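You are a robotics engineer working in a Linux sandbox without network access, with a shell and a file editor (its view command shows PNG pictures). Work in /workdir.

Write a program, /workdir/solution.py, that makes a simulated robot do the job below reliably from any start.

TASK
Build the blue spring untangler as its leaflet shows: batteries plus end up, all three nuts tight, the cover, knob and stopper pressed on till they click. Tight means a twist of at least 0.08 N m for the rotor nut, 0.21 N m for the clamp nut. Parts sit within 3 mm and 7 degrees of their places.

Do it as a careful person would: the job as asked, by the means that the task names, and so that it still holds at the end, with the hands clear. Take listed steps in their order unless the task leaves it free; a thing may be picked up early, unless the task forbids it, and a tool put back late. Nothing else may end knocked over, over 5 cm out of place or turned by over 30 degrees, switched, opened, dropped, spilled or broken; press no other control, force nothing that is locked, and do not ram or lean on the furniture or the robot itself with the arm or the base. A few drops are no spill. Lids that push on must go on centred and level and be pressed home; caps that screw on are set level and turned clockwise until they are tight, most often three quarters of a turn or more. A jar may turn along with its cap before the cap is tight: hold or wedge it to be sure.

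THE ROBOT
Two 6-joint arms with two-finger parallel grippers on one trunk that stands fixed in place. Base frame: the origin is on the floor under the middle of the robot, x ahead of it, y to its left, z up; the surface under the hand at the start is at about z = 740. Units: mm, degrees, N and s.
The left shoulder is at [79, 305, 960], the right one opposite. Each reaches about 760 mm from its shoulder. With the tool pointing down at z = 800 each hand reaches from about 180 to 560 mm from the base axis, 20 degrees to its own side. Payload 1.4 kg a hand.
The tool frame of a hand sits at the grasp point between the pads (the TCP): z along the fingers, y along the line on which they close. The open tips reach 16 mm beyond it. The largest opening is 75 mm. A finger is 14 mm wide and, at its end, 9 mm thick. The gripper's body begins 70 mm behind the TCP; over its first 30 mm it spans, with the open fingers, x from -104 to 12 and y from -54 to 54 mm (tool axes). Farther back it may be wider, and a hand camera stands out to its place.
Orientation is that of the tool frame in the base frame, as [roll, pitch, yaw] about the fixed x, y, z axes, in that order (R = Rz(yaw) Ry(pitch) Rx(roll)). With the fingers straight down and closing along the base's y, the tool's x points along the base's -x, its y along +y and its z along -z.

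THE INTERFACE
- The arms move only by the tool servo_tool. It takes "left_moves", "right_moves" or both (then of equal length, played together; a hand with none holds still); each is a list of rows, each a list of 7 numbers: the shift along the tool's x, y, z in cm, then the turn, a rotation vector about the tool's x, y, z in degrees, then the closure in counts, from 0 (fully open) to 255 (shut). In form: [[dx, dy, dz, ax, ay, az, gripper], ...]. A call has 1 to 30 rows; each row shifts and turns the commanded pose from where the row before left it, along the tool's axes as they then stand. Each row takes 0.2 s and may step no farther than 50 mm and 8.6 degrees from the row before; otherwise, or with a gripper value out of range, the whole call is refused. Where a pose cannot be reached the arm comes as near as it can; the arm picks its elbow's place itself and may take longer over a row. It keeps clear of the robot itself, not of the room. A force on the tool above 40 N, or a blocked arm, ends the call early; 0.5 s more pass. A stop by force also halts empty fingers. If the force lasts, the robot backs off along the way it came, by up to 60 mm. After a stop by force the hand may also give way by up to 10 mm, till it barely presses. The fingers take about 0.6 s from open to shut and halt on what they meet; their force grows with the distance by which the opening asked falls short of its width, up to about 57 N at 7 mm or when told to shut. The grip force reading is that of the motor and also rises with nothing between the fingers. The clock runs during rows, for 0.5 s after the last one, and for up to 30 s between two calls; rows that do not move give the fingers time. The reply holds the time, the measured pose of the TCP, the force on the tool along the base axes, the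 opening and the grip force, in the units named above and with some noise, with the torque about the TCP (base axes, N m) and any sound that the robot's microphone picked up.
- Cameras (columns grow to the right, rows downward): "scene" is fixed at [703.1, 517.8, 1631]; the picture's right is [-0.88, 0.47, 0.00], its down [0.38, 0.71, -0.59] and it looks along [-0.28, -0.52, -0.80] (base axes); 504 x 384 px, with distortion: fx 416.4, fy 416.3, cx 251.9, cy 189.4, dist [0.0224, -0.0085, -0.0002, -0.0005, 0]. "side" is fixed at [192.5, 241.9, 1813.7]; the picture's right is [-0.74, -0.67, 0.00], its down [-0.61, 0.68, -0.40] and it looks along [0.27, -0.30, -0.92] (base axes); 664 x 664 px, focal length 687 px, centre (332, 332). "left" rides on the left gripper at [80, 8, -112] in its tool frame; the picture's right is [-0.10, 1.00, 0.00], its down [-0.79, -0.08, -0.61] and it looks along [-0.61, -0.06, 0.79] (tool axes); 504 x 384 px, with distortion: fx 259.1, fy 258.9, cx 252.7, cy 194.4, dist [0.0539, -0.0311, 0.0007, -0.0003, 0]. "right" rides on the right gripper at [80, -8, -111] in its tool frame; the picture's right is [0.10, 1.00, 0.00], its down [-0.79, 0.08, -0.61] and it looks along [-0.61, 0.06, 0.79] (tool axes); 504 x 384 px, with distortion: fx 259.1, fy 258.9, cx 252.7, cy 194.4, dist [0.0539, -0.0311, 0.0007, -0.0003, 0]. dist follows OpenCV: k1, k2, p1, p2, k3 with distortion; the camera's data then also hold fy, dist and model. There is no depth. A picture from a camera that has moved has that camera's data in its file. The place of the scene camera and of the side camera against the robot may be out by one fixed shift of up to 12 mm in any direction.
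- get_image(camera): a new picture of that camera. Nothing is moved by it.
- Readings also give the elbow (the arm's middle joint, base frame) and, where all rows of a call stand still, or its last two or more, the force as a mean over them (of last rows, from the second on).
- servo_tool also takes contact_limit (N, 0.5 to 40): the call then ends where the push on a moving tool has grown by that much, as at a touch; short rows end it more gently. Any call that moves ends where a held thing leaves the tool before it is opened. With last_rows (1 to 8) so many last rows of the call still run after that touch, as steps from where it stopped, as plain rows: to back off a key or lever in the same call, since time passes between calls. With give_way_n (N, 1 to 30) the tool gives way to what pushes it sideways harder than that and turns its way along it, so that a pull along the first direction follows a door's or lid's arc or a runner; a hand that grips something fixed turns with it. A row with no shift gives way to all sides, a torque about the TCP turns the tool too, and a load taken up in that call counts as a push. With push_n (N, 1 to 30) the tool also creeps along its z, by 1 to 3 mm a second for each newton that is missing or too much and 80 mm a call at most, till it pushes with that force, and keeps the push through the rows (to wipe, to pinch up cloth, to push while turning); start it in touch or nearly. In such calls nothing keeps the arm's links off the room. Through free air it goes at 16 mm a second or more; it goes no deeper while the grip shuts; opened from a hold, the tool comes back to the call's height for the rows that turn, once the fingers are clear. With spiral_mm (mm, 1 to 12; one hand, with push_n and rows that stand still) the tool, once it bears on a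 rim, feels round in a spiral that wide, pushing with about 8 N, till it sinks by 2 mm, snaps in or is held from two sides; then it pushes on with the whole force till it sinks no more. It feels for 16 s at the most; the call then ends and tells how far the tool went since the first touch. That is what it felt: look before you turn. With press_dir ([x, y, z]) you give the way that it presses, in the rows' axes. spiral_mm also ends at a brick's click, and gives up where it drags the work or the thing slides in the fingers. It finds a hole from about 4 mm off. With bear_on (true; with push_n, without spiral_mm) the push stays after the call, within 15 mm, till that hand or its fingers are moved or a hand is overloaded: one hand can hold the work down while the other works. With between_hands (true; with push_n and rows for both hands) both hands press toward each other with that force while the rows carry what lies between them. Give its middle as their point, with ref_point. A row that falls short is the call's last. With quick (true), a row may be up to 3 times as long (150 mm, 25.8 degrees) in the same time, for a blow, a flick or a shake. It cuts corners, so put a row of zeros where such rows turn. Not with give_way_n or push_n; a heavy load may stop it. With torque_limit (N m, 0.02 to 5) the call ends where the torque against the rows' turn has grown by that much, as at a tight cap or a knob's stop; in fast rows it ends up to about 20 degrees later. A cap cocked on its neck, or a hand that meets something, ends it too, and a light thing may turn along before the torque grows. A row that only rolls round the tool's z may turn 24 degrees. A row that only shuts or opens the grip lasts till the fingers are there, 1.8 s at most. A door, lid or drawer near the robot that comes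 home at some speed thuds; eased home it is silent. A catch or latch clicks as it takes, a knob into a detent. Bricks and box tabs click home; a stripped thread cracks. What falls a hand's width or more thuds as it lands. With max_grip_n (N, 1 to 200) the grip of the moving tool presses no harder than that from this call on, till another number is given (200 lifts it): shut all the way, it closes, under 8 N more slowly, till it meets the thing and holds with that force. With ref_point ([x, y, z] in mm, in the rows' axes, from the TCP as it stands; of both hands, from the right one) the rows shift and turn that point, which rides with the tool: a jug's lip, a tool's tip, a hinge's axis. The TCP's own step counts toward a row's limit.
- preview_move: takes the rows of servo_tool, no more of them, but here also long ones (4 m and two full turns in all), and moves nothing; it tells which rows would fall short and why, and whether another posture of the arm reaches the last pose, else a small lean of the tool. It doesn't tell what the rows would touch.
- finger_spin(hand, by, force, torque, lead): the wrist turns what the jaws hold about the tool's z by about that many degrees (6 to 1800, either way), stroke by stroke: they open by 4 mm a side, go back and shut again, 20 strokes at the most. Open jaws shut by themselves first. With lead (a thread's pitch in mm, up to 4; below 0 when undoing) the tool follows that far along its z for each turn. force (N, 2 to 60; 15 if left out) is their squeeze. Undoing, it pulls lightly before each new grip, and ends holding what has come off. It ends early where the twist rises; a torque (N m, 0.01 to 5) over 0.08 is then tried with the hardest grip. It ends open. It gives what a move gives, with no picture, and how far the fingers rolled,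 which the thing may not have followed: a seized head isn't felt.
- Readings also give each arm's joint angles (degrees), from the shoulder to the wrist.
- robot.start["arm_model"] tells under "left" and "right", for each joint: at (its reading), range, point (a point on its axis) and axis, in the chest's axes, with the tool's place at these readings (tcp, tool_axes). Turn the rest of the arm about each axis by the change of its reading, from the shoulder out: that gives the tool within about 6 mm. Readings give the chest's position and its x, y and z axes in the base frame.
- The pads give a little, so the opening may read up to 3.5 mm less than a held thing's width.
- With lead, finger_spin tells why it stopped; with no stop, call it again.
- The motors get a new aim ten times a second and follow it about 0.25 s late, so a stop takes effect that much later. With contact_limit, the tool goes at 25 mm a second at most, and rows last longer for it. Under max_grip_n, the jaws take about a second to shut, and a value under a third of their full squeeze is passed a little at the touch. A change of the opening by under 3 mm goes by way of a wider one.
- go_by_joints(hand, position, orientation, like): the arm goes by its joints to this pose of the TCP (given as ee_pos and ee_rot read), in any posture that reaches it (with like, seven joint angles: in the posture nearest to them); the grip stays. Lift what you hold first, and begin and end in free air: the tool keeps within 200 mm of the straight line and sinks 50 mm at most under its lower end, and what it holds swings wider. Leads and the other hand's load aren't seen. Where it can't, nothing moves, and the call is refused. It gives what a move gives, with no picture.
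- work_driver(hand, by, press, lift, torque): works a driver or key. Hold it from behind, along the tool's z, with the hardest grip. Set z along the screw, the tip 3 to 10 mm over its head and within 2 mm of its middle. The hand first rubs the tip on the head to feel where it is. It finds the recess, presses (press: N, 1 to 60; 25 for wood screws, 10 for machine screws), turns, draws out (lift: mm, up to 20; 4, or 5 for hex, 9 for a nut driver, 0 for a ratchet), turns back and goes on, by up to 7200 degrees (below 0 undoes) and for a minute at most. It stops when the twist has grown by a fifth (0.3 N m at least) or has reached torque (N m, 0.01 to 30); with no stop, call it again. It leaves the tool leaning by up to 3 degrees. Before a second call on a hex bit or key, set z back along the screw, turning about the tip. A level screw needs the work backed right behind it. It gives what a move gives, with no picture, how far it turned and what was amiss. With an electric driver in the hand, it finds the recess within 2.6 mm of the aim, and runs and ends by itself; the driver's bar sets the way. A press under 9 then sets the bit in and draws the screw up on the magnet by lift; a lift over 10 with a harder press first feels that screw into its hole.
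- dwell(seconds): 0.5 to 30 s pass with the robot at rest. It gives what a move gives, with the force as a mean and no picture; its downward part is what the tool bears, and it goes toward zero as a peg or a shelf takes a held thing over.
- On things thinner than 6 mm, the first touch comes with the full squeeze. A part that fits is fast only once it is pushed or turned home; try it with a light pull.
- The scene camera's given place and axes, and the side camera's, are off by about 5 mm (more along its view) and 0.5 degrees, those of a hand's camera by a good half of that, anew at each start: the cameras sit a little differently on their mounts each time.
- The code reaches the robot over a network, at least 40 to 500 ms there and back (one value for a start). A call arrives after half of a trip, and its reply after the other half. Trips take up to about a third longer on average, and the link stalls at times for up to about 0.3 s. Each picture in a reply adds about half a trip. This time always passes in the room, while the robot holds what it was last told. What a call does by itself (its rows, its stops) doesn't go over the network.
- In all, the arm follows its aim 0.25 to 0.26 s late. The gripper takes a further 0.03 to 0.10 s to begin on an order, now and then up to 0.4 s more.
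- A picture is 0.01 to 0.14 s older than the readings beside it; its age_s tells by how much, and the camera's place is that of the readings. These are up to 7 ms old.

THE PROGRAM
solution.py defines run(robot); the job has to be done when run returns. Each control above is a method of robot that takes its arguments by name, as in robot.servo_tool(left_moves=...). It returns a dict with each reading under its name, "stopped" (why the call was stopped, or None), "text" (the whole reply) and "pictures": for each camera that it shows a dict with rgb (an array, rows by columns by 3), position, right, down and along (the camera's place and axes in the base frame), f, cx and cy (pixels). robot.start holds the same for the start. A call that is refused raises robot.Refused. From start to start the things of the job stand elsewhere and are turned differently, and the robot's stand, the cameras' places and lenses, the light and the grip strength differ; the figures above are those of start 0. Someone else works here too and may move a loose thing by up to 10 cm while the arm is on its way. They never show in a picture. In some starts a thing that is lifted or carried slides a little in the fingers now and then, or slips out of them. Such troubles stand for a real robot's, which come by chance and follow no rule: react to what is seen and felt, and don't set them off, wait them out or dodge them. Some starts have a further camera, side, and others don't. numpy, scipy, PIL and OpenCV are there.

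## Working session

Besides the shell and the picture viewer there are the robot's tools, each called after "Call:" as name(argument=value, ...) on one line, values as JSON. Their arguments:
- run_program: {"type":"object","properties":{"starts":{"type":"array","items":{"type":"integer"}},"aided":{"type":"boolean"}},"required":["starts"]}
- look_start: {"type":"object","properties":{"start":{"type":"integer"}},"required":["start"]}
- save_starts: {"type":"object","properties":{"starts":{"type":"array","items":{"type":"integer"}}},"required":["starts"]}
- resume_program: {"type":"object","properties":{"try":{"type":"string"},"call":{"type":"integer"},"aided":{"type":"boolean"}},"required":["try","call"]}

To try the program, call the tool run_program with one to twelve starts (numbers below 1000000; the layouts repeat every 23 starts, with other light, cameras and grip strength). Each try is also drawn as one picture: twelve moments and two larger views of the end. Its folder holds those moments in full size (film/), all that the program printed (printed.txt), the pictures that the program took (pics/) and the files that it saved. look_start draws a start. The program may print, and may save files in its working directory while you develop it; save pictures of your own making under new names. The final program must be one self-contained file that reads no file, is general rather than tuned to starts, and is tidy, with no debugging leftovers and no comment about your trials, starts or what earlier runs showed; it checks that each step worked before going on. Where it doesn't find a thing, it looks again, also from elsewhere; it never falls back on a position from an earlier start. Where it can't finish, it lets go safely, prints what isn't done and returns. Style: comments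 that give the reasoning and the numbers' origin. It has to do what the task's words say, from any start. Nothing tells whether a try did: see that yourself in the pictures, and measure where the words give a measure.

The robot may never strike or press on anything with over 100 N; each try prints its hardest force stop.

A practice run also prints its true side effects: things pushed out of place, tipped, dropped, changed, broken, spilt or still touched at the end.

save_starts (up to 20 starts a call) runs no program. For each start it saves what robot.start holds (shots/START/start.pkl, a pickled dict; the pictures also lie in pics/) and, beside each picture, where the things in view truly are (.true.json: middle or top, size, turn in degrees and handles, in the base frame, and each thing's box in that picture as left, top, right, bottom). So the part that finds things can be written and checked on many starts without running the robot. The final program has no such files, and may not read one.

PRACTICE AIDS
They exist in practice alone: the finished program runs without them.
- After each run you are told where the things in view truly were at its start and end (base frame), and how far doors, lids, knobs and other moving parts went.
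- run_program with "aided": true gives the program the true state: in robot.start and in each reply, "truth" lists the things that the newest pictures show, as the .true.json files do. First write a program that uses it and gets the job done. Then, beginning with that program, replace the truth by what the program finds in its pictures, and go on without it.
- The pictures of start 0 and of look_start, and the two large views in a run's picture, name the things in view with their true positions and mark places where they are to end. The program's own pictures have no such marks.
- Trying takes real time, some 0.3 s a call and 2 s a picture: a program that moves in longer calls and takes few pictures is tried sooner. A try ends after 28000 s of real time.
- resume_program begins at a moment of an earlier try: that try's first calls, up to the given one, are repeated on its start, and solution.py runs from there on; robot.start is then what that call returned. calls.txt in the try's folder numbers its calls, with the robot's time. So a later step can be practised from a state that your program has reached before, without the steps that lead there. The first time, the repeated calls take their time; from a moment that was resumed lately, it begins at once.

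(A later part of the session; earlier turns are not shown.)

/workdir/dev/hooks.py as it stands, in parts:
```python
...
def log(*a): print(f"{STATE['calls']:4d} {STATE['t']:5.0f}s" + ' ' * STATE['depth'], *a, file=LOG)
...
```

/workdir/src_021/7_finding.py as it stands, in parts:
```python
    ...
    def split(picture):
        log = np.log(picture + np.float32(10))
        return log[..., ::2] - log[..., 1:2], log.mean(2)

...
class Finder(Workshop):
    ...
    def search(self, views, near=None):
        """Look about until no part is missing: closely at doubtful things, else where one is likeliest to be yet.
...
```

```bash
cd /workdir && sed -n 1165,1262p runs/021_start147/log.txt | cut -c1-200
```

```text
 801  2513s    measure height 4.71 base 0.3
 803  2521s        send 17 off [ 1.   1.9 -1.2] w 26.4 F [-6.2, -0.1, -0.6] lag [  1.   6. -11.  11.  -8.  -6.]
 804  2526s        send 20 off [ 1.1 -0.6  2.6] w 37.5 F [0.8, -0.2, 0.0] lag [ 0. -3.  5. -4. -0. -0.]
 805  2531s        send 17 off [0.9 0.6 1.3] w 26.6 F [-6.6, 0.6, 0.5] lag [  2.  10. -13.  13.  -7.  -7.]
 806  2536s        send 20 off [0.7 0.7 0.5] w 37.4 F [0.2, 0.8, -0.6] lag [-1.  0. -5.  4.  0.  2.]
 807  2542s        send 17 off [1.3 0.3 1.5] w 26.9 F [-2.1, 0.5, -0.3] lag [  1.   9. -11.  12.  -4.  -6.]
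 808  2547s        send 20 off [0.6 1.1 1.4] w 37.7 F [-0.4, 0.2, -0.3] lag [-2.  2. -5.  4.  3.  4.]
 809  2552s        send 17 off [1.2 0.8 1.6] w 26.7 F [-8.1, 1.0, 0.1] lag [ 1.  7. -7.  8. -3. -5.]
 810  2557s        send 20 off [ 1.6  2.6 -0.8] w 37.9 F [0.4, -0.1, 0.3] lag [-4.  0. -7.  7.  3.  6.]
 811  2557s       l base ok  sh 0.80 pr 0.71 n 979 d 228 dx [ 0.3  0.4  0.3 -0.  -0.2  0.1] sd [2.  1.4 0.8 0.3 0.3 0.8]
 811  2557s       l part ok  sh 0.82 pr 0.77 n 144 d 151 dx [ 0.2  0.3  0.  -0.1  0.4 -0. ] sd [0.6 0.5 1.5 0.5 0.5 0.2] -> [  0.   45.1 127.5] lean 0.3 yaw -0.0 | err [-1.1  1.2 -0.2] true tilt 0 yaw
 814  2566s       settle calls 3 miss 0.9 sag [ 0. -1. -3.  0.  1.  2.]
 814  2566s    measure height 3.07 base 0.2
 815  2571s        send 17 off [1.2 1.6 1. ] w 26.9 F [-5.6, 0.7, 0.6] lag [  2.  10. -13.  12. -10.  -9.]
 816  2577s        send 20 off [ 0.9 -0.4  1.6] w 37.7 F [0.1, 0.4, -0.1] lag [ 0.  0. -3.  2.  0. -1.]
 817  2582s        send 17 off [1.4 0.5 0.3] w 26.6 F [-6.1, -0.2, -2.1] lag [ 2.  5. -7.  8. -7. -4.]
 818  2588s        send 20 off [2.8 0.5 2.5] w 37.6 F [1.9, -1.1, 1.1] lag [-2. -1.  1.  2.  3.  3.]
 820  2592s        send 9 off [ 0.9 -0.5 -0.3] w 37.6 F [-1.2, 1.9, 0.4] lag [ 0. -4.  2. -1.  1.  0.]
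 820  2592s      settle calls 2 miss 1.1 sag [ 0. -3. -1. -0.  1.  1.]
 821  2597s        send 17 off [ 1.3  1.8 -0.9] w 26.8 F [-6.1, 0.0, 0.6] lag [  1.   7. -13.  14.  -7.  -8.]
 822  2603s        send 20 off [ 1.8 -0.3  3. ] w 37.8 F [2.8, -1.3, 0.9] lag [-0.  0. -1.  3.  1.  2.]
 824  2607s        send 9 off [ 0.  -0.2 -1.2] w 37.8 F [4.0, -1.4, 0.1] lag [ 0. -3. -3.  2.  1.  0.]
 824  2607s      settle calls 2 miss 0.5 sag [ 0. -3. -2.  1.  1.  1.]
 825  2612s        send 17 off [ 1.5  1.5 -1.7] w 26.6 F [2.7, -0.6, 1.3] lag [  2.   2.  -6.   8. -10.  -4.]
 826  2617s        send 20 off [ 0.7 -0.   2.4] w 37.8 F [0.4, -1.0, -0.1] lag [-0. -0. -2.  2.  2. -0.]
 827  2617s       l base ok  sh 0.83 pr 0.74 n 952 d 229 dx [ 0.1  0.   0.3 -0.  -0.1 -0. ] sd [2.  1.7 0.8 0.3 0.3 0.8]
 827  2617s       l part ok  sh 0.68 pr 0.64 n 142 d 154 dx [ 0.2  0.2 -0.1 -0.1  0.3 -0. ] sd [0.6 0.5 1.5 0.5 0.5 0.2] -> [  0.1  45.1 125.7] lean 0.2 yaw -0.0 | err [-1.2  1.2  0.1] true tilt 0 yaw
 829  2623s       settle calls 2 miss 0.9 sag [ 0. -4. -1.  0.  1.  1.]
 829  2623s    measure height 1.29 base 0.2
 830  2628s        send 17 off [ 1.1  1.7 -0.5] w 26.7 F [-0.8, -1.4, 0.6] lag [  2.   7. -15.  15.  -9. -10.]
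 831  2634s        send 20 off [ 1.  -0.9  3.3] w 37.5 F [-0.8, 0.4, 0.1] lag [ 1. -1. -0.  1.  0.  1.]
 832  2639s        send 17 off [1.2 0.9 2.2] w 27.0 F [-7.2, 0.1, -0.4] lag [  2.  10. -14.  14.  -6.  -6.]
 833  2644s        send 20 off [2.1 0.1 6.8] w 37.6 F [-0.7, 0.0, -0.7] lag [-1.  1.  3. -2.  0.  1.]
 834  2644s       l base ok  sh 0.82 pr 0.74 n 911 d 231 dx [-0.6 -0.6  0.2 -0.1 -0.1 -0.2] sd [2.  1.7 0.8 0.3 0.3 0.8]
 834  2644s       l part ok  sh 0.66 pr 0.63 n 135 d 154 dx [ 0.3  0.2 -0.3 -0.1  0.2 -0. ] sd [0.6 0.5 1.5 0.5 0.5 0.2] -> [  0.1  45.1 124.6] lean 0.1 yaw -0.0 | err [-1.3  1.1 -0. ] true tilt 0 yaw
 836  2650s       settle calls 2 miss 1.1 sag [ 0. -3. -1. -1.  1.  1.]
 836  2650s    measure height 0.21 base 0.4
 837  2654s     settle calls 1 miss 0.4 sag [ 1. -2. -4.  0. -0.  0.]
 837  2654s STEP 14 clamp nut cpu 375
 837  2654s do clamp nut
 837  2654s  inspect clamp nut
 838  2666s   travel left  [ -6.8  54.2  46.2  72.9 -37.1 -99.2] miss 4.5
 839  2666s     l base ok  sh 0.80 pr 0.73 n 1004 d 325 dx [ 0.6 -0.5  0.5 -0.2 -0.4  0.4] sd [1.7 2.1 1.  0.3 0.3 0.4]
 840  2676s   travel right  [22.7 44.9 73.5 34.8 36.5 94.9] miss 4.5
 841  2676s     r base ok  sh 0.64 pr 0.56 n 790 d 288 dx [-0.3  0.3 -0.1  0.1 -0.2  0.5] sd [1.5 1.4 1.  0.3 0.3 0.4]
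 841  2676s     prove clamp nut 0.65 [29.8 20.7 23.6] lean 90.2 yaw -177.7 | err [  36.1  -22.6 -109.4] true tilt 0 yaw 171
 841  2676s     prove clamp nut 0.58 [ 28.7 114.2  13.5] lean 90.3 yaw 176.2 | err [  35.    69.9 -119.5] true tilt 0 yaw 171
 841  2676s     prove clamp nut 0.58 [32.8  9.2 39.5] lean 90.6 yaw -178.6 | err [ 39.2 -34.1 -93.6] true tilt 0 yaw 171
 841  2676s  plan clamp nut clamp nut clamp nut NONE final False cpu 406
 841  2676s    aside NONE None
 841  2676s  shift_aside clamp nut 
 841  2676s   SETBACK no grip on the clamp nut
 841  2676s  recover
 843  2705s   park left 
 845  2712s   park right 
 846  2712s  inspect clamp nut
 847  2724s   travel right  [24.6 44.7 70.1 39.9 31.2 94.9] miss 5.0
 848  2724s     r base ok  sh 0.71 pr 0.62 n 794 d 294 dx [-0.6  0.3  0.2  0.2 -0.1  0.4] sd [1.5 1.3 1.  0.3 0.3 0.3]
 849  2734s   travel left  [  -4.8   55.7   46.5   73.   -42.4 -102.1] miss 3.5
 850  2734s     l base ok  sh 0.77 pr 0.67 n 1010 d 326 dx [-0.7 -2.9  0.7 -0.2 -0.4 -0.3] sd [1.7 1.6 1.  0.3 0.3 0.3]
 850  2734s     prove clamp nut 0.51 [ 29.8 103.2  13.5] lean 89.7 yaw -7.0 | err [  35.9   58.1 -119.5] true tilt 0 yaw 171
 850  2734s     prove clamp nut 0.55 [31.6  4.7 30.9] lean 90.8 yaw 178.4 | err [  37.7  -39.4 -102.2] true tilt 0 yaw 171
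 850  2734s   search  
 850  2734s      prove clamp nut 0.51 [ 29.8 103.2  13.5] lean 89.7 yaw -7.0 | err [  35.9   58.1 -119.5] true tilt 0 yaw 171
 850  2734s      prove clamp nut 0.55 [31.6  4.7 30.9] lean 90.8 yaw 178.4 | err [  37.7  -39.4 -102.2] true tilt 0 yaw 171
 851  2747s     park right 
 852  2752s    travel left  [-19.4  42.4  56.8  64.4  -4.4  35.9] miss 3.5
 853  2752s      l base ok  sh 0.76 pr 0.69 n 1027 d 315 dx [ 0.8 -1.2  0.2  0.1 -0.1 -0.1] sd [1.8 1.4 1.  0.3 0.3 0.3]
 854  2761s    travel left  [-28.3  42.9  55.5  65.2  -0.  -24. ] miss 1.7
 855  2761s      l base ok  sh 0.74 pr 0.67 n 1014 d 323 dx [ 0.1 -1.3  0.8  0.  -0.2 -0.2] sd [1.9 1.7 0.9 0.3 0.3 0.3]
 855  2761s      prove clamp nut 0.79 [-144.8 -286.     0. ] lean 0.1 yaw 1.2 | err [-1.8  1.6  0.4] true tilt 0 yaw 83
 855  2761s  plan clamp nut clamp nut clamp nut right cost 3 72/35>40/35 open 44/44 tcp [-1.4 -3.8 22. ] final True cpu 429
 855  2761s  take clamp nut 
 857  2772s      settle calls 2 miss 1.0 sag [-0.  1. -1.  2. -1.  1.]
 857  2772s   travel right   [  2.   19.  126.8  21.   32.1  61.4] miss 1.0
 858  2772s     r base ok  sh 0.85 pr 0.78 n 284 d 471 dx [-0.  -0.7 -4.  -0.5  0.2 -0. ] sd [2.2 1.5 1.7 0.3 0.3 0.3]
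 858  2772s     r part ok  sh 0.97 pr 0.86 n 136 d 175 dx [ 1.  -3.6 -0.6  0.4  0.   0. ] sd [2.7 2.6 0.9 0.5 0.5 0.2] -> [-143.9 -289.3   -0.3] lean 0.3 yaw 1.2 | err [-1.  -1.7  0.1] true tilt 0 yaw
 860  2779s     settle calls 2 miss 1.5 sag [-0. -0. -3.  1.  0.  1.]
 861  2779s     r base ok  sh 0.85 pr 0.79 n 211 d 469 dx [ 0.1 -0.4 -1.5 -0.1  0.1 -0. ] sd [1.7 2.  1.2 0.2 0.2 0.3]
 861  2779s     r part ok  sh 0.82 pr 0.70 n 138 d 163 dx [ 0.  -0.3 -0.2  0.2 -0.   0. ] sd [0.7 1.1 0.7 0.4 0.5 0.2] -> [-143.8 -289.3   -0.2] lean 0.5 yaw 1.2 | err [-0.9 -1.8  0.1] true tilt 0 yaw
 862  2783s     settle calls 1 miss 0.7 sag [-0. -0. -3.  2.  0.  0.]
 863  2783s     r base ok  sh 0.79 pr 0.74 n 147 d 466 dx [-0.1  0.  -0.7 -0.1  0.1  0. ] sd [1.1 1.2 0.9 0.2 0.2 0.2]
 863  2783s     r part ok  sh 0.81 pr 0.72 n 138 d 153 dx [ 0.  -0.5 -0.1  0.   0.1  0. ] sd [0.5 0.9 0.5 0.4 0.5 0.2] -> [-143.8 -289.5   -0.3] lean 0.5 yaw 1.2 | err [-0.9 -2.   0.1] true tilt 0 yaw
 864  2786s   grip 0 w 26.4 force 25.9
 865  2790s     settle calls 1 miss 1.6 sag [-1. -0. -4.  1.  0.  1.]
 866  2790s     r base ok  sh 0.90 pr 0.83 n 228 d 474 dx [-1.   0.5 -0.9 -0.2  0.1  0.1] sd [1.2 1.1 1.3 0.2 0.2 0.2]
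 866  2790s     r part ok  sh 0.82 pr 0.75 n 128 d 154 dx [ 0.1  0.3 -1.  -1.2  0.6  0. ] sd [0.8 1.6 1.5 1.9 1.2 1. ] -> [-145.5 -289.7   43.7] lean 1.1 yaw 1.2 | err [-0.4 -1.9 -0.9] true tilt 0 yaw
 866  2790s  insert clamp nut 
 867  2796s    park left 
 868  2803s      settle calls 1 miss 1.7 sag [-0. -1. -2.  1.  1.  1.]
 868  2803s   travel right   [32.3 45.6 53.9 45.6  4.1  2.7] miss 1.7
 868  2803s   watch  
 869  2808s    travel left  [-15.5  -7.3 126.4   5.  -27.8 -10. ] miss 2.0
 869  2808s   align  3.0
 870  2808s      l base ok  sh 0.87 pr 0.82 n 274 d 363 dx [ 0.3 -1.4  1.5 -0.1 -0.2 -0.1] sd [1.5 1.7 1.  0.3 0.3 0.3]
 870  2808s      l part ok  sh 0.87 pr 0.84 n 35 d 311 dx [ 0.3  0.6 -1.1  0.2 -0.   0. ] sd [1.2 2.  1.4 1.7 1.  1.1] -> [  1.6 -45.6 177. ] lean 0.3 yaw -30.0 | err [ 0.4 -0.9 -0.6] true tilt 0 yaw 
 871  2808s      r base ok  sh 0.84 pr 0.75 n 819 d 297 dx [ 0.6 -1.7  0.9 -0.  -0.1 -0.1] sd [1.3 1.4 0.7 0.3 0.3 0.3]
 871  2808s      r part ok  sh 0.77 pr 0.75 n 127 d 153 dx [-0.   0.2 -0.1 -0.2  0.2  0. ] sd [0.4 0.8 0.6 1.4 0.9 1. ] -> [ -0.1 -44.7 177.3] lean 0.9 yaw -29.8 | err [-1.2 -0.1 -0.4] true tilt 0 yaw
```

```bash
cd /workdir && sed -n 786,822p runs/021_start149/log.txt | cut -c1-200; echo ....; sed -n 1020,1050p runs/021_start149/log.txt | cut -c1-200; echo ....; sed -n 1325,1375p runs/021_start149/log.txt | cut -c1-200
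```

```text
 576  1479s    park left 
 577  1483s   travel right  [40.7 44.4 70.  46.2 22.5 41. ] miss 4.6
 578  1483s     prove cup 0.74 [-135.   214.    21.2] lean 89.8 yaw 101.2 | err [-5.1 -0.   2.3] true tilt 0 yaw -168
 578  1483s  plan cup cup cup left cost 1 11/10>11/10 open 58/58 tcp [ 0. 10. 24.] final False cpu 233
 578  1483s    aside left cost 1 11/10>11/10 open 58/58 tcp [ 0. 10. 24.] [-210.2   86.6   23. ]
 578  1483s  shift_aside cup 
 578  1483s   take cup 
 579  1502s     park right 
 581  1509s       settle calls 2 miss 1.2 sag [-1. -1.  1. -1.  1.  1.]
 581  1509s    travel left   [-31.   42.2  83.1  47.3   6.7  38.1] miss 1.2
 582  1509s      l base ok  sh 0.64 pr 0.57 n 446 d 339 dx [-1.9 -2.6 -2.4  0.2  0.4 -0.3] sd [1.8 1.9 1.4 0.3 0.3 0.3]
 582  1509s      l part ok  sh 0.66 pr 0.60 n 255 d 164 dx [ 1.7 -0.6 -3.1 -2.3  0.9 -0.2] sd [2.6 0.8 2.6 0.5 2.  0.5] -> [-138.3  215.1   22.6] lean 88.1 yaw 102.0 | err [-8.3  1.1  4.2] true tilt 0
 583  1512s      settle calls 1 miss 2.1 sag [-0. -0. -3.  2. -0.  0.]
 584  1512s      l base ok  sh 0.75 pr 0.63 n 382 d 326 dx [-2.2  1.  -0.4  0.4 -0.1 -0.1] sd [1.5 1.5 1.  0.2 0.2 0.3]
 584  1512s      l part ok  sh 0.45 pr 0.37 n 290 d 142 dx [-1.3 -2.2 -0.   0.2 -0.  -0.4] sd [0.5 0.6 0.6 0.3 0.5 0.4] -> [-137.7  214.3   21.7] lean 88.3 yaw 102.0 | err [-8.   0.4  3.2] true tilt 0
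 586  1518s      settle calls 2 miss 0.7 sag [ 0.  0. -4.  2.  0.  1.]
 587  1518s      l base ok  sh 0.79 pr 0.67 n 324 d 318 dx [-1.1 -0.1  1.2  0.  -0.3 -0.1] sd [1.6 1.5 0.8 0.2 0.2 0.3]
 587  1518s      l part BAD sh 0.43 pr 0.39 n 436 d 127 dx [-0.8 -1.1  1.3 -1.  -0.2  0.1] sd [0.4 0.5 0.5 0.3 0.4 0.4] -> [-137.6  214.2   21.6] lean 88.4 yaw 102.0 | err [-8.   0.3  3.2] true tilt 0
 587  1518s    SETBACK the cup is not where it was
 587  1518s  recover
 589  1525s   park left 
 590  1526s   park right 
 591  1526s   search  
 592  1531s    travel left  [-31.9  28.9  89.6  47.2  -0.1   0.8] miss 4.2
 593  1531s      l base ok  sh 0.85 pr 0.76 n 397 d 431 dx [-2.2 -0.8 -3.1  0.3  0.1 -0.3] sd [1.9 1.7 1.5 0.3 0.3 0.3]
 593  1531s      prove cup 0.72 [-116.7  219.8    0.1] lean 0.4 yaw 11.5 | err [-3.9 -0.  -0.6] true tilt 0 yaw -168
 593  1531s  inspect cup
 594  1539s   travel left  [-44.4  47.3  80.   42.7  24.1  -0.7] miss 3.0
 595  1539s     l base ok  sh 0.73 pr 0.65 n 224 d 349 dx [ 0.1 -1.8 -0.1  0.1  0.2 -0.2] sd [1.8 1.5 1.4 0.3 0.3 0.3]
 596  1547s   travel left  [-19.8  43.6  86.   42.8 -39.8 -51.5] miss 3.1
 597  1547s     l base ok  sh 0.78 pr 0.70 n 461 d 389 dx [-2.6  1.1 -0.5 -0.3  0.2 -0.2] sd [2.2 1.7 1.8 0.3 0.3 0.3]
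 597  1547s     prove cup 0.58 [-99.6 227.3  21.2] lean 88.9 yaw 177.0 | err [-4.6  3.7  2.5] true tilt 0 yaw -168
 597  1547s     prove cup 0.74 [-117.   219.3    0.4] lean 0.3 yaw -168.4 | err [-4.2 -0.5 -0.3] true tilt 0 yaw -168
 597  1547s  plan cup cup cup right cost 3 11/30>-1/30 open 62/62 tcp [ 3. -0. 32.] final True cpu 251
 597  1547s  take cup 
 598  1555s    park left 
 601  1565s      settle calls 3 miss 1.2 sag [-1. -2.  1. -1.  1.  1.]
....
 737  1888s     r base ok  sh 0.77 pr 0.69 n 506 d 292 dx [-0.6 -1.  -1.  -0.1 -0.2 -0.2] sd [2.  1.  1.1 0.3 0.3 0.3]
 737  1888s     prove plate 0.87 [  41.6 -146.3   -0.7] lean 0.5 yaw 91.9 | err [-1.7 -2.8 -0.2] true tilt 0 yaw 92
 737  1888s  plan plate plate plate right cost 5 -29/15>59/15 open 72/72 tcp [ 0.  0. 20.] final True cpu 309
 737  1888s  take plate 
 739  1897s      settle calls 2 miss 0.7 sag [-0. -0. -1.  1.  1.  1.]
 739  1897s   travel right   [ -0.3  56.9  58.6  48.   -3.2 -28.1] miss 0.7
 740  1897s     r base ok  sh 0.71 pr 0.68 n 119 d 192 dx [-0.5  2.3 -1.5  0.3 -0.2  0.1] sd [1.4 1.  1.1 0.3 0.3 0.3]
 740  1897s     r part ok  sh 0.93 pr 0.91 n 408 d 180 dx [-0.6  0.5  0.7  0.1  0.5  0.3] sd [2.5 2.6 0.9 0.5 0.5 2. ] -> [  41.4 -146.9    0.3] lean 0.4 yaw 92.3 | err [-2.  -2.9  0.7] true tilt 0 ya
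 741  1901s     settle calls 1 miss 1.5 sag [-1. -2.  0.  0.  1.  1.]
 742  1901s     r base ok  sh 0.52 pr 0.50 n 98 d 169 dx [ 0.7 -1.3 -0.5 -0.1 -0.1 -0.2] sd [1.  1.8 0.8 0.2 0.2 0.3]
 742  1901s     r part ok  sh 0.92 pr 0.90 n 434 d 158 dx [ 0.3 -0.3  0.   0.1  0.  -0. ] sd [0.5 0.6 0.5 0.3 0.4 0.3] -> [  41.4 -146.8    0.4] lean 0.4 yaw 92.3 | err [-2.  -2.8  0.8] true tilt 0 ya
 743  1904s     settle calls 1 miss 0.8 sag [-1. -2.  1. -0.  2.  2.]
 744  1904s     r base ok  sh 0.56 pr 0.54 n 121 d 153 dx [ 2.1 -9.6 -0.4  0.1 -0.2 -0.4] sd [0.8 1.3 0.7 0.2 0.2 0.3]
 744  1904s     r part BAD sh 0.08 pr 0.07 n 430 d 148 dx [ 0.   0.2  0.  -0.   0.  -0. ] sd [0.4 0.5 0.5 0.3 0.3 0.2] -> [  41.  -146.6    0.4] lean 0.5 yaw 92.0 | err [-2.3 -2.8  0.9] true tilt 0 ya
 744  1904s   SETBACK the plate is not where it was
 744  1904s  recover
 746  1911s   park left 
 748  1917s   park right 
 749  1917s   search  
 750  1922s    travel right  [-2.5 47.3 58.3 56.8  4.2 -5.7] miss 4.5
 751  1922s      r base ok  sh 0.79 pr 0.68 n 264 d 295 dx [-1.9  1.1 -0.   0.6 -0.1  0.4] sd [1.3 1.4 1.1 0.3 0.3 0.3]
 751  1922s      prove plate 0.87 [  41.4 -146.8   -0. ] lean 0.3 yaw 91.7 | err [-2.1 -3.1  0.4] true tilt 0 yaw 92
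 751  1922s  inspect plate
 752  1928s   travel right  [-1.2 55.3 62.4 39.7  4.7 -5.3] miss 4.9
 753  1928s     r base ok  sh 0.59 pr 0.55 n 128 d 222 dx [-0.2  3.2 -1.4  0.2  0.   0.1] sd [1.1 1.4 1.  0.2 0.2 0.3]
 754  1934s   travel right  [-9.3 57.8 60.1 54.1 43.  76.3] miss 2.8
 755  1934s     r base ok  sh 0.78 pr 0.72 n 465 d 292 dx [-0.1 -1.2 -0.6 -0.1 -0.1 -0.3] sd [2.  1.  1.1 0.3 0.3 0.3]
 755  1934s     prove plate 0.88 [  41.5 -147.1   -0.2] lean 0.4 yaw 92.0 | err [-2.2 -3.5  0.2] true tilt 0 yaw 92
 755  1934s  plan plate plate plate right cost 6 51/30>-41/30 open 72/72 tcp [-2.3  1.9 20. ] final True cpu 324
 755  1934s  take plate 
 757  1942s      settle calls 2 miss 0.8 sag [-0. -0. -2.  3.  1.  0.]
....
 964  2568s        send 17 off [-1.   0.7 -4.6] w 26.9 F [-4.4, -1.8, -0.2] lag [ 1.  1. -9.  8. -8. -5.]
 965  2574s        send 20 off [0.  0.8 0.7] w 37.7 F [-0.7, 0.4, -0.6] lag [-1. -1. -0. -1.  0.  1.]
 966  2578s        send 17 off [-0.2  0.2  1.7] w 26.4 F [2.3, 0.1, 2.3] lag [ 2.  4. -0.  0. -8. -8.]
 967  2584s        send 20 off [ 0.1 -0.6 -1.6] w 37.5 F [3.9, 1.3, 0.1] lag [ 0. -3. -3.  2. -1.  1.]
 968  2584s       r base ok  sh 0.69 pr 0.62 n 1024 d 270 dx [ 0.7  1.  -0.2  0.3 -0.2  0. ] sd [1.8 1.7 0.8 0.3 0.3 0.8]
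 968  2584s       r part ok  sh 0.65 pr 0.61 n 151 d 146 dx [-0.6 -0.5  0.1  0.1 -0.1 -0. ] sd [0.6 0.6 1.5 0.5 0.5 0.2] -> [ -0.2 -45.2 125.9] lean 0.1 yaw -0.0 | err [ 0.3 -2.8  0.3] true tilt 0 yaw
 968  2584s    measure height 1.49 base -1.2
 970  2590s        send 17 off [-1.6  1.1 -3. ] w 26.6 F [-7.7, -2.6, -0.4] lag [  1.   2.  -6.   4. -10.  -4.]
 971  2595s        send 20 off [ 0.  -1.2 -0.5] w 37.3 F [3.8, 0.4, 1.0] lag [ 0. -2. -1. -1.  1. -2.]
 972  2600s        send 17 off [-1.7  1.3 -1.9] w 26.8 F [-7.2, -2.2, 0.4] lag [  1.   7. -14.  11.  -9. -10.]
 973  2605s        send 20 off [-0.8 -0.1 -3.6] w 37.9 F [-0.6, 0.1, -1.0] lag [-1. -6. -1. -1.  1. -2.]
 974  2605s       r base ok  sh 0.68 pr 0.61 n 1028 d 268 dx [ 0.4  1.6 -0.1  0.4 -0.3 -0. ] sd [1.8 1.7 0.8 0.3 0.3 0.8]
 974  2605s       r part ok  sh 0.65 pr 0.60 n 152 d 144 dx [-0.5 -0.5  0.1  0.2 -0.  -0. ] sd [0.6 0.6 1.5 0.5 0.5 0.2] -> [ -0.2 -45.2 125.2] lean 0.1 yaw 0.0 | err [ 0.2 -2.4  0.6] true tilt 0 yaw 
 977  2611s       settle calls 3 miss 1.0 sag [-1. -1.  0. -1.  1.  2.]
 977  2611s    measure height 0.78 base -1.2
 978  2617s        send 17 off [  8.8 -12.6   0.2] w 14.6 F [-0.4, -3.6, -0.1] lag [ 8.  1.  4. 11. 21. -5.]
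 978  2617s    SETBACK the fingers did not close right on the clamp nut
 978  2617s  recover
 979  2618s     text: stopped (right hand): the held thing left the tool; the commanded pose is now the measured one []
 979  2618s     key: stopped (right hand) the held thing left the tool; the commanded pose is now the measured one
 979  2618s   park left 
 981  2624s   park right 
 982  2624s  screw clamp nut
 982  2624s   swing clamp nut right 390.0>300.0 open 38.0 tilt 20 cpu 375
 982  2624s   park left 
 984  2634s      settle calls 2 miss 2.4 sag [-1. -1. -0. -1. -0.  1.]
 984  2634s   travel right   [11.2 38.  63.8 55.8 10.3 16.9] miss 2.4
 985  2634s      r base ok  sh 0.77 pr 0.69 n 908 d 301 dx [-0.3 -0.3  0.1  0.   0.  -0.1] sd [1.7 2.1 0.8 0.3 0.3 0.8]
 985  2634s      r part ok  sh 0.85 pr 0.70 n 130 d 179 dx [-0.   0.  -0.4  0.1 -0.1 -0. ] sd [0.6 0.6 1.5 0.5 0.5 0.2] -> [ -0.  -45.  124.8] lean 0.1 yaw -0.0 | err [ 0.1 -2.3  0.2] true tilt 0 yaw 
 987  2639s      settle calls 2 miss 0.8 sag [-1.  0. -1. -1.  1.  1.]
 987  2639s   measure height 0.43 base -1.1
 988  2639s      r base ok  sh 0.78 pr 0.68 n 1127 d 264 dx [-0.  -0.1 -0.7 -0.1 -0.1 -0.1] sd [1.2 1.7 0.6 0.2 0.2 0.8]
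 988  2639s      r part ok  sh 0.63 pr 0.60 n 146 d 147 dx [ 0.1 -0.1 -0.3  0.1  0.   0. ] sd [0.5 0.5 1.5 0.5 0.5 0.2] -> [  0.  -45.  124.5] lean 0.0 yaw 0.0 | err [-0.  -2.4 -0.1] true tilt 0 yaw -
 988  2639s   measure height 0.14 base -1.0
 988  2639s   run_down -0.6
 990  2644s        send 13 off [ 2.9 -5.3 -0.5] w 26.8 F [-5.3, -4.0, -0.1] lag [ 4.  7. -6.  9.  5. -8.]
 991  2648s        send 16 off [-0.   0.1 -1.9] w 37.6 F [-0.5, 0.3, -1.2] lag [-2. -1. -4.  2.  1.  1.]
 992  2652s        send 13 off [-1.1  0.8 -2.8] w 27.1 F [-6.3, -2.5, -1.9] lag [ -0.   8. -14.  11.  -7. -12.]
 993  2656s        send 16 off [ 2.1  0.5 -0. ] w 38.4 F [1.6, 1.0, 0.1] lag [-2. -6.  8. -5.  2.  3.]
 994  2660s      text: stopped in row 13 (right hand): the held thing left the tool; the commanded pose is now the measured one []
 994  2660s      key: stopped in row 13 (right hand) the held thing left the tool; the commanded pose is now the measured one
 994  2660s    SETBACK the right arm was stopped: stopped in row 13 (right hand): the held thing left the tool; the commanded pose is now the measured one
 994  2660s        send 13 off [ 14.7 -12.8  -1.3] w 10.8 F [6.2, 0.7, 1.6] lag [  13.   31.  -58.  109.   -7. -191.]
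 996  2665s        send 14 off [ 0.8 -1.3 -1.2] w 38.4 F [-5.1, 0.0, -1.5] lag [ 0. -3.  2. -3.  1. -1.]
 997  2665s       r base ok  sh 0.76 pr 0.68 n 1128 d 262 dx [ 0.1 -0.4 -0.3 -0.  -0.1 -0. ] sd [2.  1.6 0.8 0.3 0.3 0.8]
 997  2665s       r part ok  sh 0.68 pr 0.62 n 148 d 145 dx [ 0.2 -0.   0.1 -0.   0.2  0. ] sd [0.6 0.6 1.5 0.5 0.5 0.2] -> [  0.1 -45.  124.5] lean 0.1 yaw -0.0 | err [-0.  -2.6 -0.1] true tilt 0 yaw
 997  2665s    measure height 0.14 base -1.0
 997  2665s   tighten
 999  2667s    grip 0 w 26.5 force 54.9
1013  2691s      twists True 0.0 -0.08 0.16 0.2 0.21 0.22 0.11 0.18 0.22 0.25 0.25 0.28 0.28 0.42 0.38 grip 54.9
1016  2694s       r base ok  sh 0.76 pr 0.68 n 1105 d 261 dx [ 0.1  0.4 -0.2 -0.  -0.1  0. ] sd [1.8 2.  0.8 0.3 0.3 0.8]
```

```bash
cd /workdir && cat > g5.py <<'E'
import re,glob,numpy as np
rows=[]
for f in sorted(glob.glob('runs/02[01]*/log.txt')):
    for l in open(f):
        m=re.search(r'(base|part) ok  sh (\S+) pr (\S+) n (\d+) d (\d+) dx \[(.*?)\] sd \[(.*?)\]',l)
        if m:
            dx,sd=np.array(m[6].split(),float),np.array(m[7].split(),float)
            z=np.abs(dx)/np.hypot(sd,[.25]*3+[.15]*3)
            rows.append((m[1],float(m[2]),int(m[4]),z.max(),f[5:17],l.strip()[:150]))
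for k in ('base','part'):
    R=[r for r in rows if r[0]==k]; z=np.array([r[3] for r in R])
    print(k,len(R),np.percentile(z,[50,90,99,99.9]))
    for r in R:
        if r[3]>4: print('%.1f'%r[3],r[4],r[5])
E
python3 g5.py
```

```text
base 2656 [1.02429504 1.96587636 2.88233915 4.24526978]
4.0 021_start138 945  2568s     r base ok  sh 0.90 pr 0.82 n 175 d 257 dx [-5.3  0.3 -3.4 -0.1  0.6  0.5] sd [1.3 2.5 1.4 0.3 0.3 0.4]
4.2 021_start142 701  1889s     l base ok  sh 0.86 pr 0.75 n 159 d 371 dx [-0.6  5.1  0.1  0.1 -0.2  0.1] sd [2.6 1.2 1.8 0.3 0.3 0.3]
7.3 021_start149 744  1904s     r base ok  sh 0.56 pr 0.54 n 121 d 153 dx [ 2.1 -9.6 -0.4  0.1 -0.2 -0.4] sd [0.8 1.3 0.7 0.2 0.2 0.3]
4.4 021_start153 27   115s     l base ok  sh 0.84 pr 0.80 n 233 d 270 dx [-6.7 -3.3 -0.3 -0.   0.2 -0.5] sd [1.5 1.9 1.5 0.3 0.3 0.3]
4.5 021_start157 30   108s     r base ok  sh 0.98 pr 0.88 n 88 d 157 dx [ 1.9  0.8 -1.9  1.5 -0.1 -0.1] sd [1.9 2.2 1.5 0.3 0.3 0.4]
part 2436 [0.64234527 1.40449377 3.061245   4.6326214 ]
4.8 020_start125 308   762s      l part ok  sh 0.56 pr 0.49 n 41 d 285 dx [-33.9   0.1  19.7  -0.3  15.3   0.1] sd [7.1 1.3 5.7 1.4 9.  1.6] -> [ -0.8  35.  114.4] lea
5.0 021_start138 769  2047s     l part ok  sh 0.84 pr 0.79 n 242 d 160 dx [-0.4 -0.   5.2 -0.3 -1.  -0.1] sd [2.8 3.3 1.  0.6 0.6 2. ] -> [-241.5 -144.1    1.7] lean 0
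4.1 021_start138 793  2101s      l part ok  sh 0.59 pr 0.49 n 225 d 156 dx [-0.6  0.  -1.3  0.1 -0.6 -0.1] sd [0.4 0.2 0.2 0.4 0.4 0.3] -> [-53.8   0.1 123. ] lean 0.4
4.1 021_start142 503  1407s      l part ok  sh 0.74 pr 0.59 n 362 d 183 dx [ 0.7  1.6  4.6 -1.6 -0.6  0.4] sd [3.1 2.9 1.1 0.6 0.6 2. ] -> [ 31.1 373.8   1.3] lean 1.2
4.5 021_start142 586  1623s     l part ok  sh 0.85 pr 0.80 n 465 d 168 dx [ 2.1 -0.2 -0.5  0.1  0.2  0.1] sd [0.4 0.5 0.4 0.2 0.2 0.3] -> [-197.2  -15.     0.9] lean 0
4.4 021_start149 582  1509s      l part ok  sh 0.66 pr 0.60 n 255 d 164 dx [ 1.7 -0.6 -3.1 -2.3  0.9 -0.2] sd [2.6 0.8 2.6 0.5 2.  0.5] -> [-138.3  215.1   22.6] lean 
5.0 021_start155 553  1528s     r part ok  sh 0.87 pr 0.81 n 287 d 188 dx [ 2.7 -0.6  5.6  0.5 -1.  -0. ] sd [2.9 3.4 1.1 0.6 0.6 2. ] -> [-213.3  298.5    1.5] lean 0
```

```bash
cd /workdir && cat src/3_*.py; cat ed.py; sed -n 1,60p p1.py
```

```text
# ---------------------------------------------------------------- laying shapes on pictures

def camera_pose(picture):
    u, _, v = np.linalg.svd(np.c_[picture['right'], picture['down'], picture['along']])
    return pose(u @ v, picture['position'])


class View:
    """One picture with its lens. T is the camera's pose; hidden marks the pixels that are not to be used."""

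    def __init__(self, picture):
        self.rgb, self.T = picture['rgb'], camera_pose(picture)
        self.f = np.array([picture['f'], picture.get('fy', picture['f'])])
        self.c = np.array([picture['cx'], picture['cy']])
        self.dist = np.array(picture.get('dist', np.zeros(5)), float)
        self.size = np.array(self.rgb.shape[1::-1])
        self.hidden = np.zeros(self.rgb.shape[:2], np.uint8)
        # the root evens out edges in light and in shade; differences of hue count double
        root = np.sqrt(cv2.GaussianBlur(self.rgb.astype(np.float32), (0, 0), 0.55) + 8) * 12
        grey = root.mean(2, keepdims=True)
        self.img = grey * 0.7 + (root - grey) * 1.6

    def pixel(self, P):
        """Pixels of points given in the camera's frame."""
        depth = np.maximum(P[..., 2], 1.0)
        x, y = P[..., 0] / depth, P[..., 1] / depth
        k1, k2, p1, p2, k3 = self.dist
        r = np.minimum(x * x + y * y, 2.0)
        g = 1 + r * (k1 + r * (k2 + r * k3))
        return np.stack([x * g + 2 * p1 * x * y + p2 * (r + 2 * x * x),
                         y * g + p1 * (r + 2 * y * y) + 2 * p2 * x * y], -1) * self.f + self.c

    def rays(self, uv):
        """Directions in the camera's frame through pixels."""
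        uv = np.atleast_2d(uv).astype(float)
        d = np.c_[(uv - self.c) / self.f, np.ones(len(uv))]
        for _ in range(3):
            d[:, :2] += (uv - self.pixel(d * 100)) / self.f
        return d

    def on_plane(self, uv, z):
        d = self.rays(uv) @ self.T[:3, :3].T
        return self.T[:3, 3] + d * ((z - self.T[2, 3]) / np.minimum(d[:, 2], -1e-3))[:, None]

    def free(self, uv):
        u, v = np.clip(uv + 0.5, 0, self.size - 1).astype(int).T
        return ((uv > 2) & (uv < self.size - 3)).all(1) & (self.hidden[v, u] == 0)

    def outline(self, mesh, grow=0, values=1):
        """Mask of a mesh given in the camera's frame, grown by so many pixels; each face may have its own value."""
        mask, values, depth = np.zeros_like(self.hidden), np.ones(len(mesh.F), int) * values, mesh.V[mesh.F, 2]
        corners = np.clip(self.pixel(mesh.V) * 16, -1e5, 1e5).round().astype(np.int32)[mesh.F]
        faces = np.flatnonzero(((mesh.N * mesh.V[mesh.F[:, 0]]).sum(1) < 0) & (depth > 5).all(1))
        for k in faces[np.argsort(-depth[faces].mean(1))]:
            cv2.fillConvexPoly(mask, corners[k], int(values[k]), 8, 4)
        return cv2.dilate(mask, cv2.getStructuringElement(cv2.MORPH_ELLIPSE, (2 * grow + 1,) * 2)) if grow else mask


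def sample(img, uv):
    uv = uv.astype(np.float32)
    return cv2.remap(img, uv[..., 0], uv[..., 1], cv2.INTER_LINEAR, borderMode=cv2.BORDER_REPLICATE)


class Scene:
    """The triangles of a mesh (camera frame) that face the camera, ready for rays."""

    def __init__(self, mesh):
        tri = mesh.V[mesh.F]
        self.faces = np.flatnonzero(((mesh.N * tri[:, 0]).sum(1) < 0) & (tri[..., 2] > 5).all(1))
        tri, self.N = tri[self.faces], mesh.N[self.faces]
        self.offset, flat = (self.N * tri[:, 0]).sum(1), tri[..., :2] / tri[..., 2:]
        self.low, self.high = flat.min(1), flat.max(1)
        self.sides = np.cross(tri, np.roll(tri, -1, 1)).transpose(1, 2, 0).astype(np.float32)

    def cast(self, P):
        """For rays through the points P: the first face met (-1: none) and how far along that is (1: at P)."""
        face, far, flat = np.full(len(P), -1), np.full(len(P), np.inf), P[:, :2] / P[:, 2:]
        for rows in np.array_split(np.argsort(flat[:, 0]), 1 + len(P) // 150) if len(P) else ():
            near = np.flatnonzero(((self.high > flat[rows].min(0)) & (self.low < flat[rows].max(0))).all(1))
            i, k = np.nonzero((P[rows].astype(np.float32) @ self.sides[..., near] <= 0).all(0))
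            i, k = rows[i], near[k]
            t = self.offset[k] / np.minimum((P[i] * self.N[k]).sum(1), -1e-9)
            order = np.argsort(-t)
            face[i[order]], far[i[order]] = self.faces[k[order]], t[order]
        return face, far


class Edges:
    """The points on a mesh's edges that the camera sees, with the brighter side where that is known.

    T is the mesh's pose in the camera's frame, others a Scene of what else is there, step the spacing in pixels.
    """

    def __init__(self, view, mesh, T, others=None, step=3.0):
        seen = mesh.at(T)
        front = (seen.N * seen.V[seen.F[:, 0]]).sum(1) < 0
        left, right = front[mesh.E[:, 2]], front[mesh.E[:, 3]]
        A, B = seen.V[mesh.E[(left != right) | (left & right & mesh.crease), :2].T]
        length = np.minimum(norm(view.pixel(A) - view.pixel(B)), 600) * (np.minimum(A[:, 2], B[:, 2]) > 20)
        at = np.arange(step / 2, length.sum(), step)
        k = np.searchsorted(np.cumsum(length), at)
        C = B[k] + (A - B)[k] * ((np.cumsum(length)[k] - at) / length[k])[:, None]
        own, ok = Scene(seen), view.free(view.pixel(C))
        ok[ok] = (1 - own.cast(C[ok])[1]) * norm(C[ok]) < 0.6
        C = C[ok]
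        self.P, self.along = move(inv(T), C), unit((B - A)[k[ok]] @ T[:3, :3])
        uv, n, _ = self.frame(view, T)

        def beside(pixels):
            return view.rays(np.vstack([uv + pixels * n, uv - pixels * n])) * np.tile(C[:, 2:], (2, 1))

        # light comes from above: a level face is about twice as bright as an upright one of the same stuff
        face = own.cast(beside(0.7))[0].reshape(2, -1)
        level = seen.N[face] @ view.T[2, :3]
        a, b = mesh.tone[face] * (0.5 + 0.5 * np.clip(level, -0.4, 1))
        inner = (face >= 0).all(0) & (mesh.stuff[face[0]] == mesh.stuff[face[1]])
        clear = np.abs(a - b) > 0.2 * np.maximum(a, b)
        self.sign = np.sign(a - b) * (inner & clear & (a * b > 0))
        self.weight = np.select([~inner, a < 0, a * b == 0, clear, level.max(0) > 0.9], [1, 0, 0.6, 1, 0], 0.3)
        if others:
            # close beside something that stands in front, it is that thing's edge that would be found
            self.weight *= ((1 - others.cast(beside(1.8))[1].reshape(2, -1)) * C[:, 2] < 2.5).all(0)
        self.__dict__ = {name: column[self.weight > 0] for name, column in vars(self).items()}

    def frame(self, view, T):
        """Pixels, the edges' normals in the picture, and the shift along them per mm of the mesh's axes."""
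        C = move(T, self.P)
        uv = view.pixel(C)
        G = np.stack([view.pixel(C + 0.1 * axis) - uv for axis in T[:3, :3].T], 2) * 10
        n = unit(np.einsum('nij,nj->ni', G, self.along))[:, ::-1] * [-1, 1]
        return uv, n, np.einsum('ni,nij->nj', n, G)

    def peaks(self, view, uv, n, reach):
        """Along each normal: the offsets (px) of the sharpest changes of colour, and their strengths."""
        s = np.arange(-reach - 1, reach + 1.01, 0.5)
        line = uv[:, None] + s[None, :, None] * n[:, None]
        profile = sum(sample(view.img, line + k * (n[:, None, ::-1] * [1, -1])) for k in (-1.2, 0, 1.2)) / 3
        step = profile[:, 2:] - profile[:, :-2]
        g = norm(step) * (step.sum(2) * self.sign[:, None] >= 0)
        a, b, c = g[:, :-2], g[:, 1:-1], g[:, 2:]
        peak = (b > a) & (b >= c)
        return s[2:-2] + 0.25 * (a - c) / np.minimum(a - 2 * b + c, -1e-6) * peak, b * peak


class Fit:
    """The pose T of a mesh in the camera's frame that lays its edges on the picture's.

    expected and doubt (a covariance) say where it should be; the search begins at start, sigmas pixels wide.
    H is the information that the picture gave, count the number of edge points, share the part of them that
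    found an edge, and proof that share with weak edges counting less.
    """

    def __init__(self, view, mesh, expected, doubt, others=None, start=None, sigmas=(3, 2, 1.2, 0.7), step=3.0):
        self.T, self.H = expected if start is None else start, np.zeros((6, 6))
        self.share = self.proof = self.count = 0
        prior = np.linalg.inv(doubt)
        for turn, sigma in enumerate(sigmas):
            if turn % 2 == 0:
                edges = Edges(view, mesh, self.T, others, step)
            if len(edges.P) < 8:
                return
            uv, n, G = edges.frame(view, self.T)
            where, power = edges.peaks(view, uv, n, math.ceil(2.5 * sigma))
            like = power ** 2 / (power ** 2 + 25) * np.sqrt(power / 10)
            J, gap, x = np.c_[G, np.cross(edges.P, G)], untwist(inv(expected) @ self.T), np.zeros(6)
            for k in range(5):
                miss = where - (J @ x)[:, None]
                w = like * np.exp(-0.5 * (miss / (sigma * (1 - 0.08 * k))) ** 2)
                mass = w.sum(1)
                # neighbouring points err together, hence one pixel for each and not the 0.3 that they scatter
                weight = mass / (mass + 0.3) * edges.weight * step / 3 / max(sigma, 1.0)
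                H = J.T @ (J * weight[:, None])
                x += np.linalg.solve(H + prior, J.T @ (weight * (w * miss).sum(1) / (mass + 1e-9)) - prior @ (gap + x))
            self.T = self.T @ twist(x)
        found = (power * (np.abs(miss) < 0.9)).max(1)
        self.H, self.count = H, len(found)
        self.share = np.average(found > 2.5, weights=edges.weight)
        self.proof = np.average(found ** 2 / (found ** 2 + 16), weights=edges.weight)


def best_shift(view, mesh, T, reach, others=None):
    """The pose T as seen with the camera turned (by up to reach px) so that most edges lie on edges of their direction."""
    edges = Edges(view, mesh, T, others, 4.0)
    if len(edges.P) < 8:
        return T
    if not hasattr(view, 'steep'):
        soft = cv2.GaussianBlur(view.img, (0, 0), 0.8)
        gx, gy = cv2.Sobel(soft, -1, 1, 0, scale=0.125), cv2.Sobel(soft, -1, 0, 1, scale=0.125)
        g = [norm(gx * math.cos(a) + gy * math.sin(a)) for a in np.arange(8) * math.pi / 8]
        g = [np.maximum(g[k] - g[k - 4], 0) for k in range(8)]
        view.steep = np.array([cv2.GaussianBlur(x / (x + 4) * (view.hidden == 0), (0, 0), 1.0) for x in g], np.float32)
    uv, n, _ = edges.frame(view, T)
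    padded, side = np.pad(view.steep, ((0, 0), (reach, reach), (reach, reach))), 2 * reach + 1
    score = np.zeros((side, side), np.float32)
    for k, (u, v) in zip(np.round(np.arctan2(n[:, 1], n[:, 0]) / (math.pi / 8)).astype(int) % 8, uv.round().astype(int)):
        score += padded[k, v:v + side, u:u + side]
    v, u = np.unravel_index(np.argmax(score), score.shape)
    a, b = unit(view.rays([uv.mean(0), uv.mean(0) + (u - reach, v - reach)]))
    return twist(np.r_[0, 0, 0, np.cross(a, b)]) @ T
def sub(path, old, new, count=1):
    import glob
    path=glob.glob(f'/workdir/src/{path}*')[0] if len(path)<3 else path
    s=open(path).read(); assert old in s, (path, old[:70]); open(path,'w').write(s.replace(old,new,count))
def between(path, a, b, new):
    import glob
    path=glob.glob(f'/workdir/src/{path}*')[0] if len(path)<3 else path
    s=open(path).read(); i=s.index(a); j=s.index(b,i) if b else len(s); open(path,'w').write(s[:i]+new+s[j:])
import os,sys,time,pickle
for f in ('1_geometry','2_shapes','5_planner'): exec(open(f'src/{f}.py').read())
np.set_printoptions(precision=1,suppress=True,linewidth=170)
L=pickle.load(open('layouts.pkl','rb'))
KN={'battery cell':CELL,'beater peg':PEG,'spacer ring':SPACER,'beater rotor':ROTOR,'untangler drum':DRUM,'outlet chute':SLIDE,'spring cup':BIN,'drum plate':PLATE,'feed hopper':HOPPER,'battery cover':COVER,'speed knob':DIAL,'rotor nut':ROTOR_NUT,'clamp nut':CLAMP_NUT}
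def true_base(s):
    x,y=L[s][0][:2,3];return shift(535.4 if x<560 else 585.4,round((y-8-54.5)/50)*50+54.5,740)
def true_pose(t):
    k=KN[t['name']];R=Rz(t['yaw']+(0 if k is CLAMP_NUT else 90))
    if t['tilt']>10: return shift(*t['centre'][:2],740)@R@k.rests[1]
    return shift(*t['centre'][:2],t['foot_top_z'][0])@R
class A:
    def __init__(s,side): s.side=side
    def joints(s,T): return backward(s.side,T)
class Bf:
    def __init__(s,B): s.B=B
    def base(s): return s.B
def desc(c):
    T=c.start@c.G;U=c.end@c.G;f=lambda T:f"{bearing(-T[:3,0]+T[:3,2]*0):.0f}/{math.degrees(math.asin(-T[2,0])):.0f}"
    return f"{'LR'[c.arm.side<0]} {c.cost:.0f} {f(T)}>{f(U)}"
if __name__=='__main__':
  for s in [int(a) for a in sys.argv[1:]] or range(23):
    B=true_base(s);b=Bench(Bf(B),[A(1),A(-1)]);t0=time.time()
    b.parts=[Part(KN[t['name']],inv(B)@true_pose(t)) for t in L[s][1]];b.parts.append(Part(STOPPER,shift(-250,-400,0)));out=[]
    def do(p,c):
        p.T=inv(B)@c.end
        if lean(p.T)<10: p.T=shift(*p.T[:3,3])@Rz(bearing(p.T[:,0]))
    for k in range(5):
        p=b.shut_in()
        if p is None: break
        way,swept,hit=b.slide(p)
        if hit: c=b.aside(hit[0],b.obstacles(hit[0]),move(B,swept)); out.append(f'clear {hit[0].kind.name} '+desc(c)); do(hit[0],c); continue
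        c=b.hauling(way); out.append(f'pull {way} '+(desc(c) if c else 'NONE'))
        B0=B; B=b.belief.B=B@shift(*way)@HANDLE_PLACE@Rz(float(os.environ.get('YAW',0)))@inv(HANDLE_PLACE); b.rebase(B0)
    for k in range(4):
        p=b.hemmed_in()
        if p is None: break
        c=b.aside(p,b.obstacles(p));out.append(f'early {p.kind.name} '+(desc(c) if c else 'NONE'))
        if c is None: break
        do(p,c)
    for st in b.steps:
        p=min([p for p in b.parts if p.kind is st.kind and not p.fitted],key=lambda p:lean(p.T));txt=[]
        for k in range(5):
            o,c,final=b.plan(p,st)
            if c is None: txt.append(f'NONE at {p.T[:2,3]} r={min(norm((B@p.T)[:2,3]-shoulder(x)[:2]) for x in (1,-1)):.0f}');break
            txt.append(('' if o is p else o.kind.name+' ')+desc(c)+('' if np.allclose(c.G,c.reach) else ' skew%.0f'%np.degrees(norm(untwist(inv(c.G)@c.reach)[3:]))));do(o,c)
            if final: break
        p.T=b.seat(st);p.fitted=True;st.part=p
        if len(txt)>1 or c is None or c.cost>12: out.append(f"{st.kind.name}: "+' | '.join(txt))
    print(s,B[:2,3],f'{time.time()-t0:.0f}s','; '.join(out),flush=True)
```

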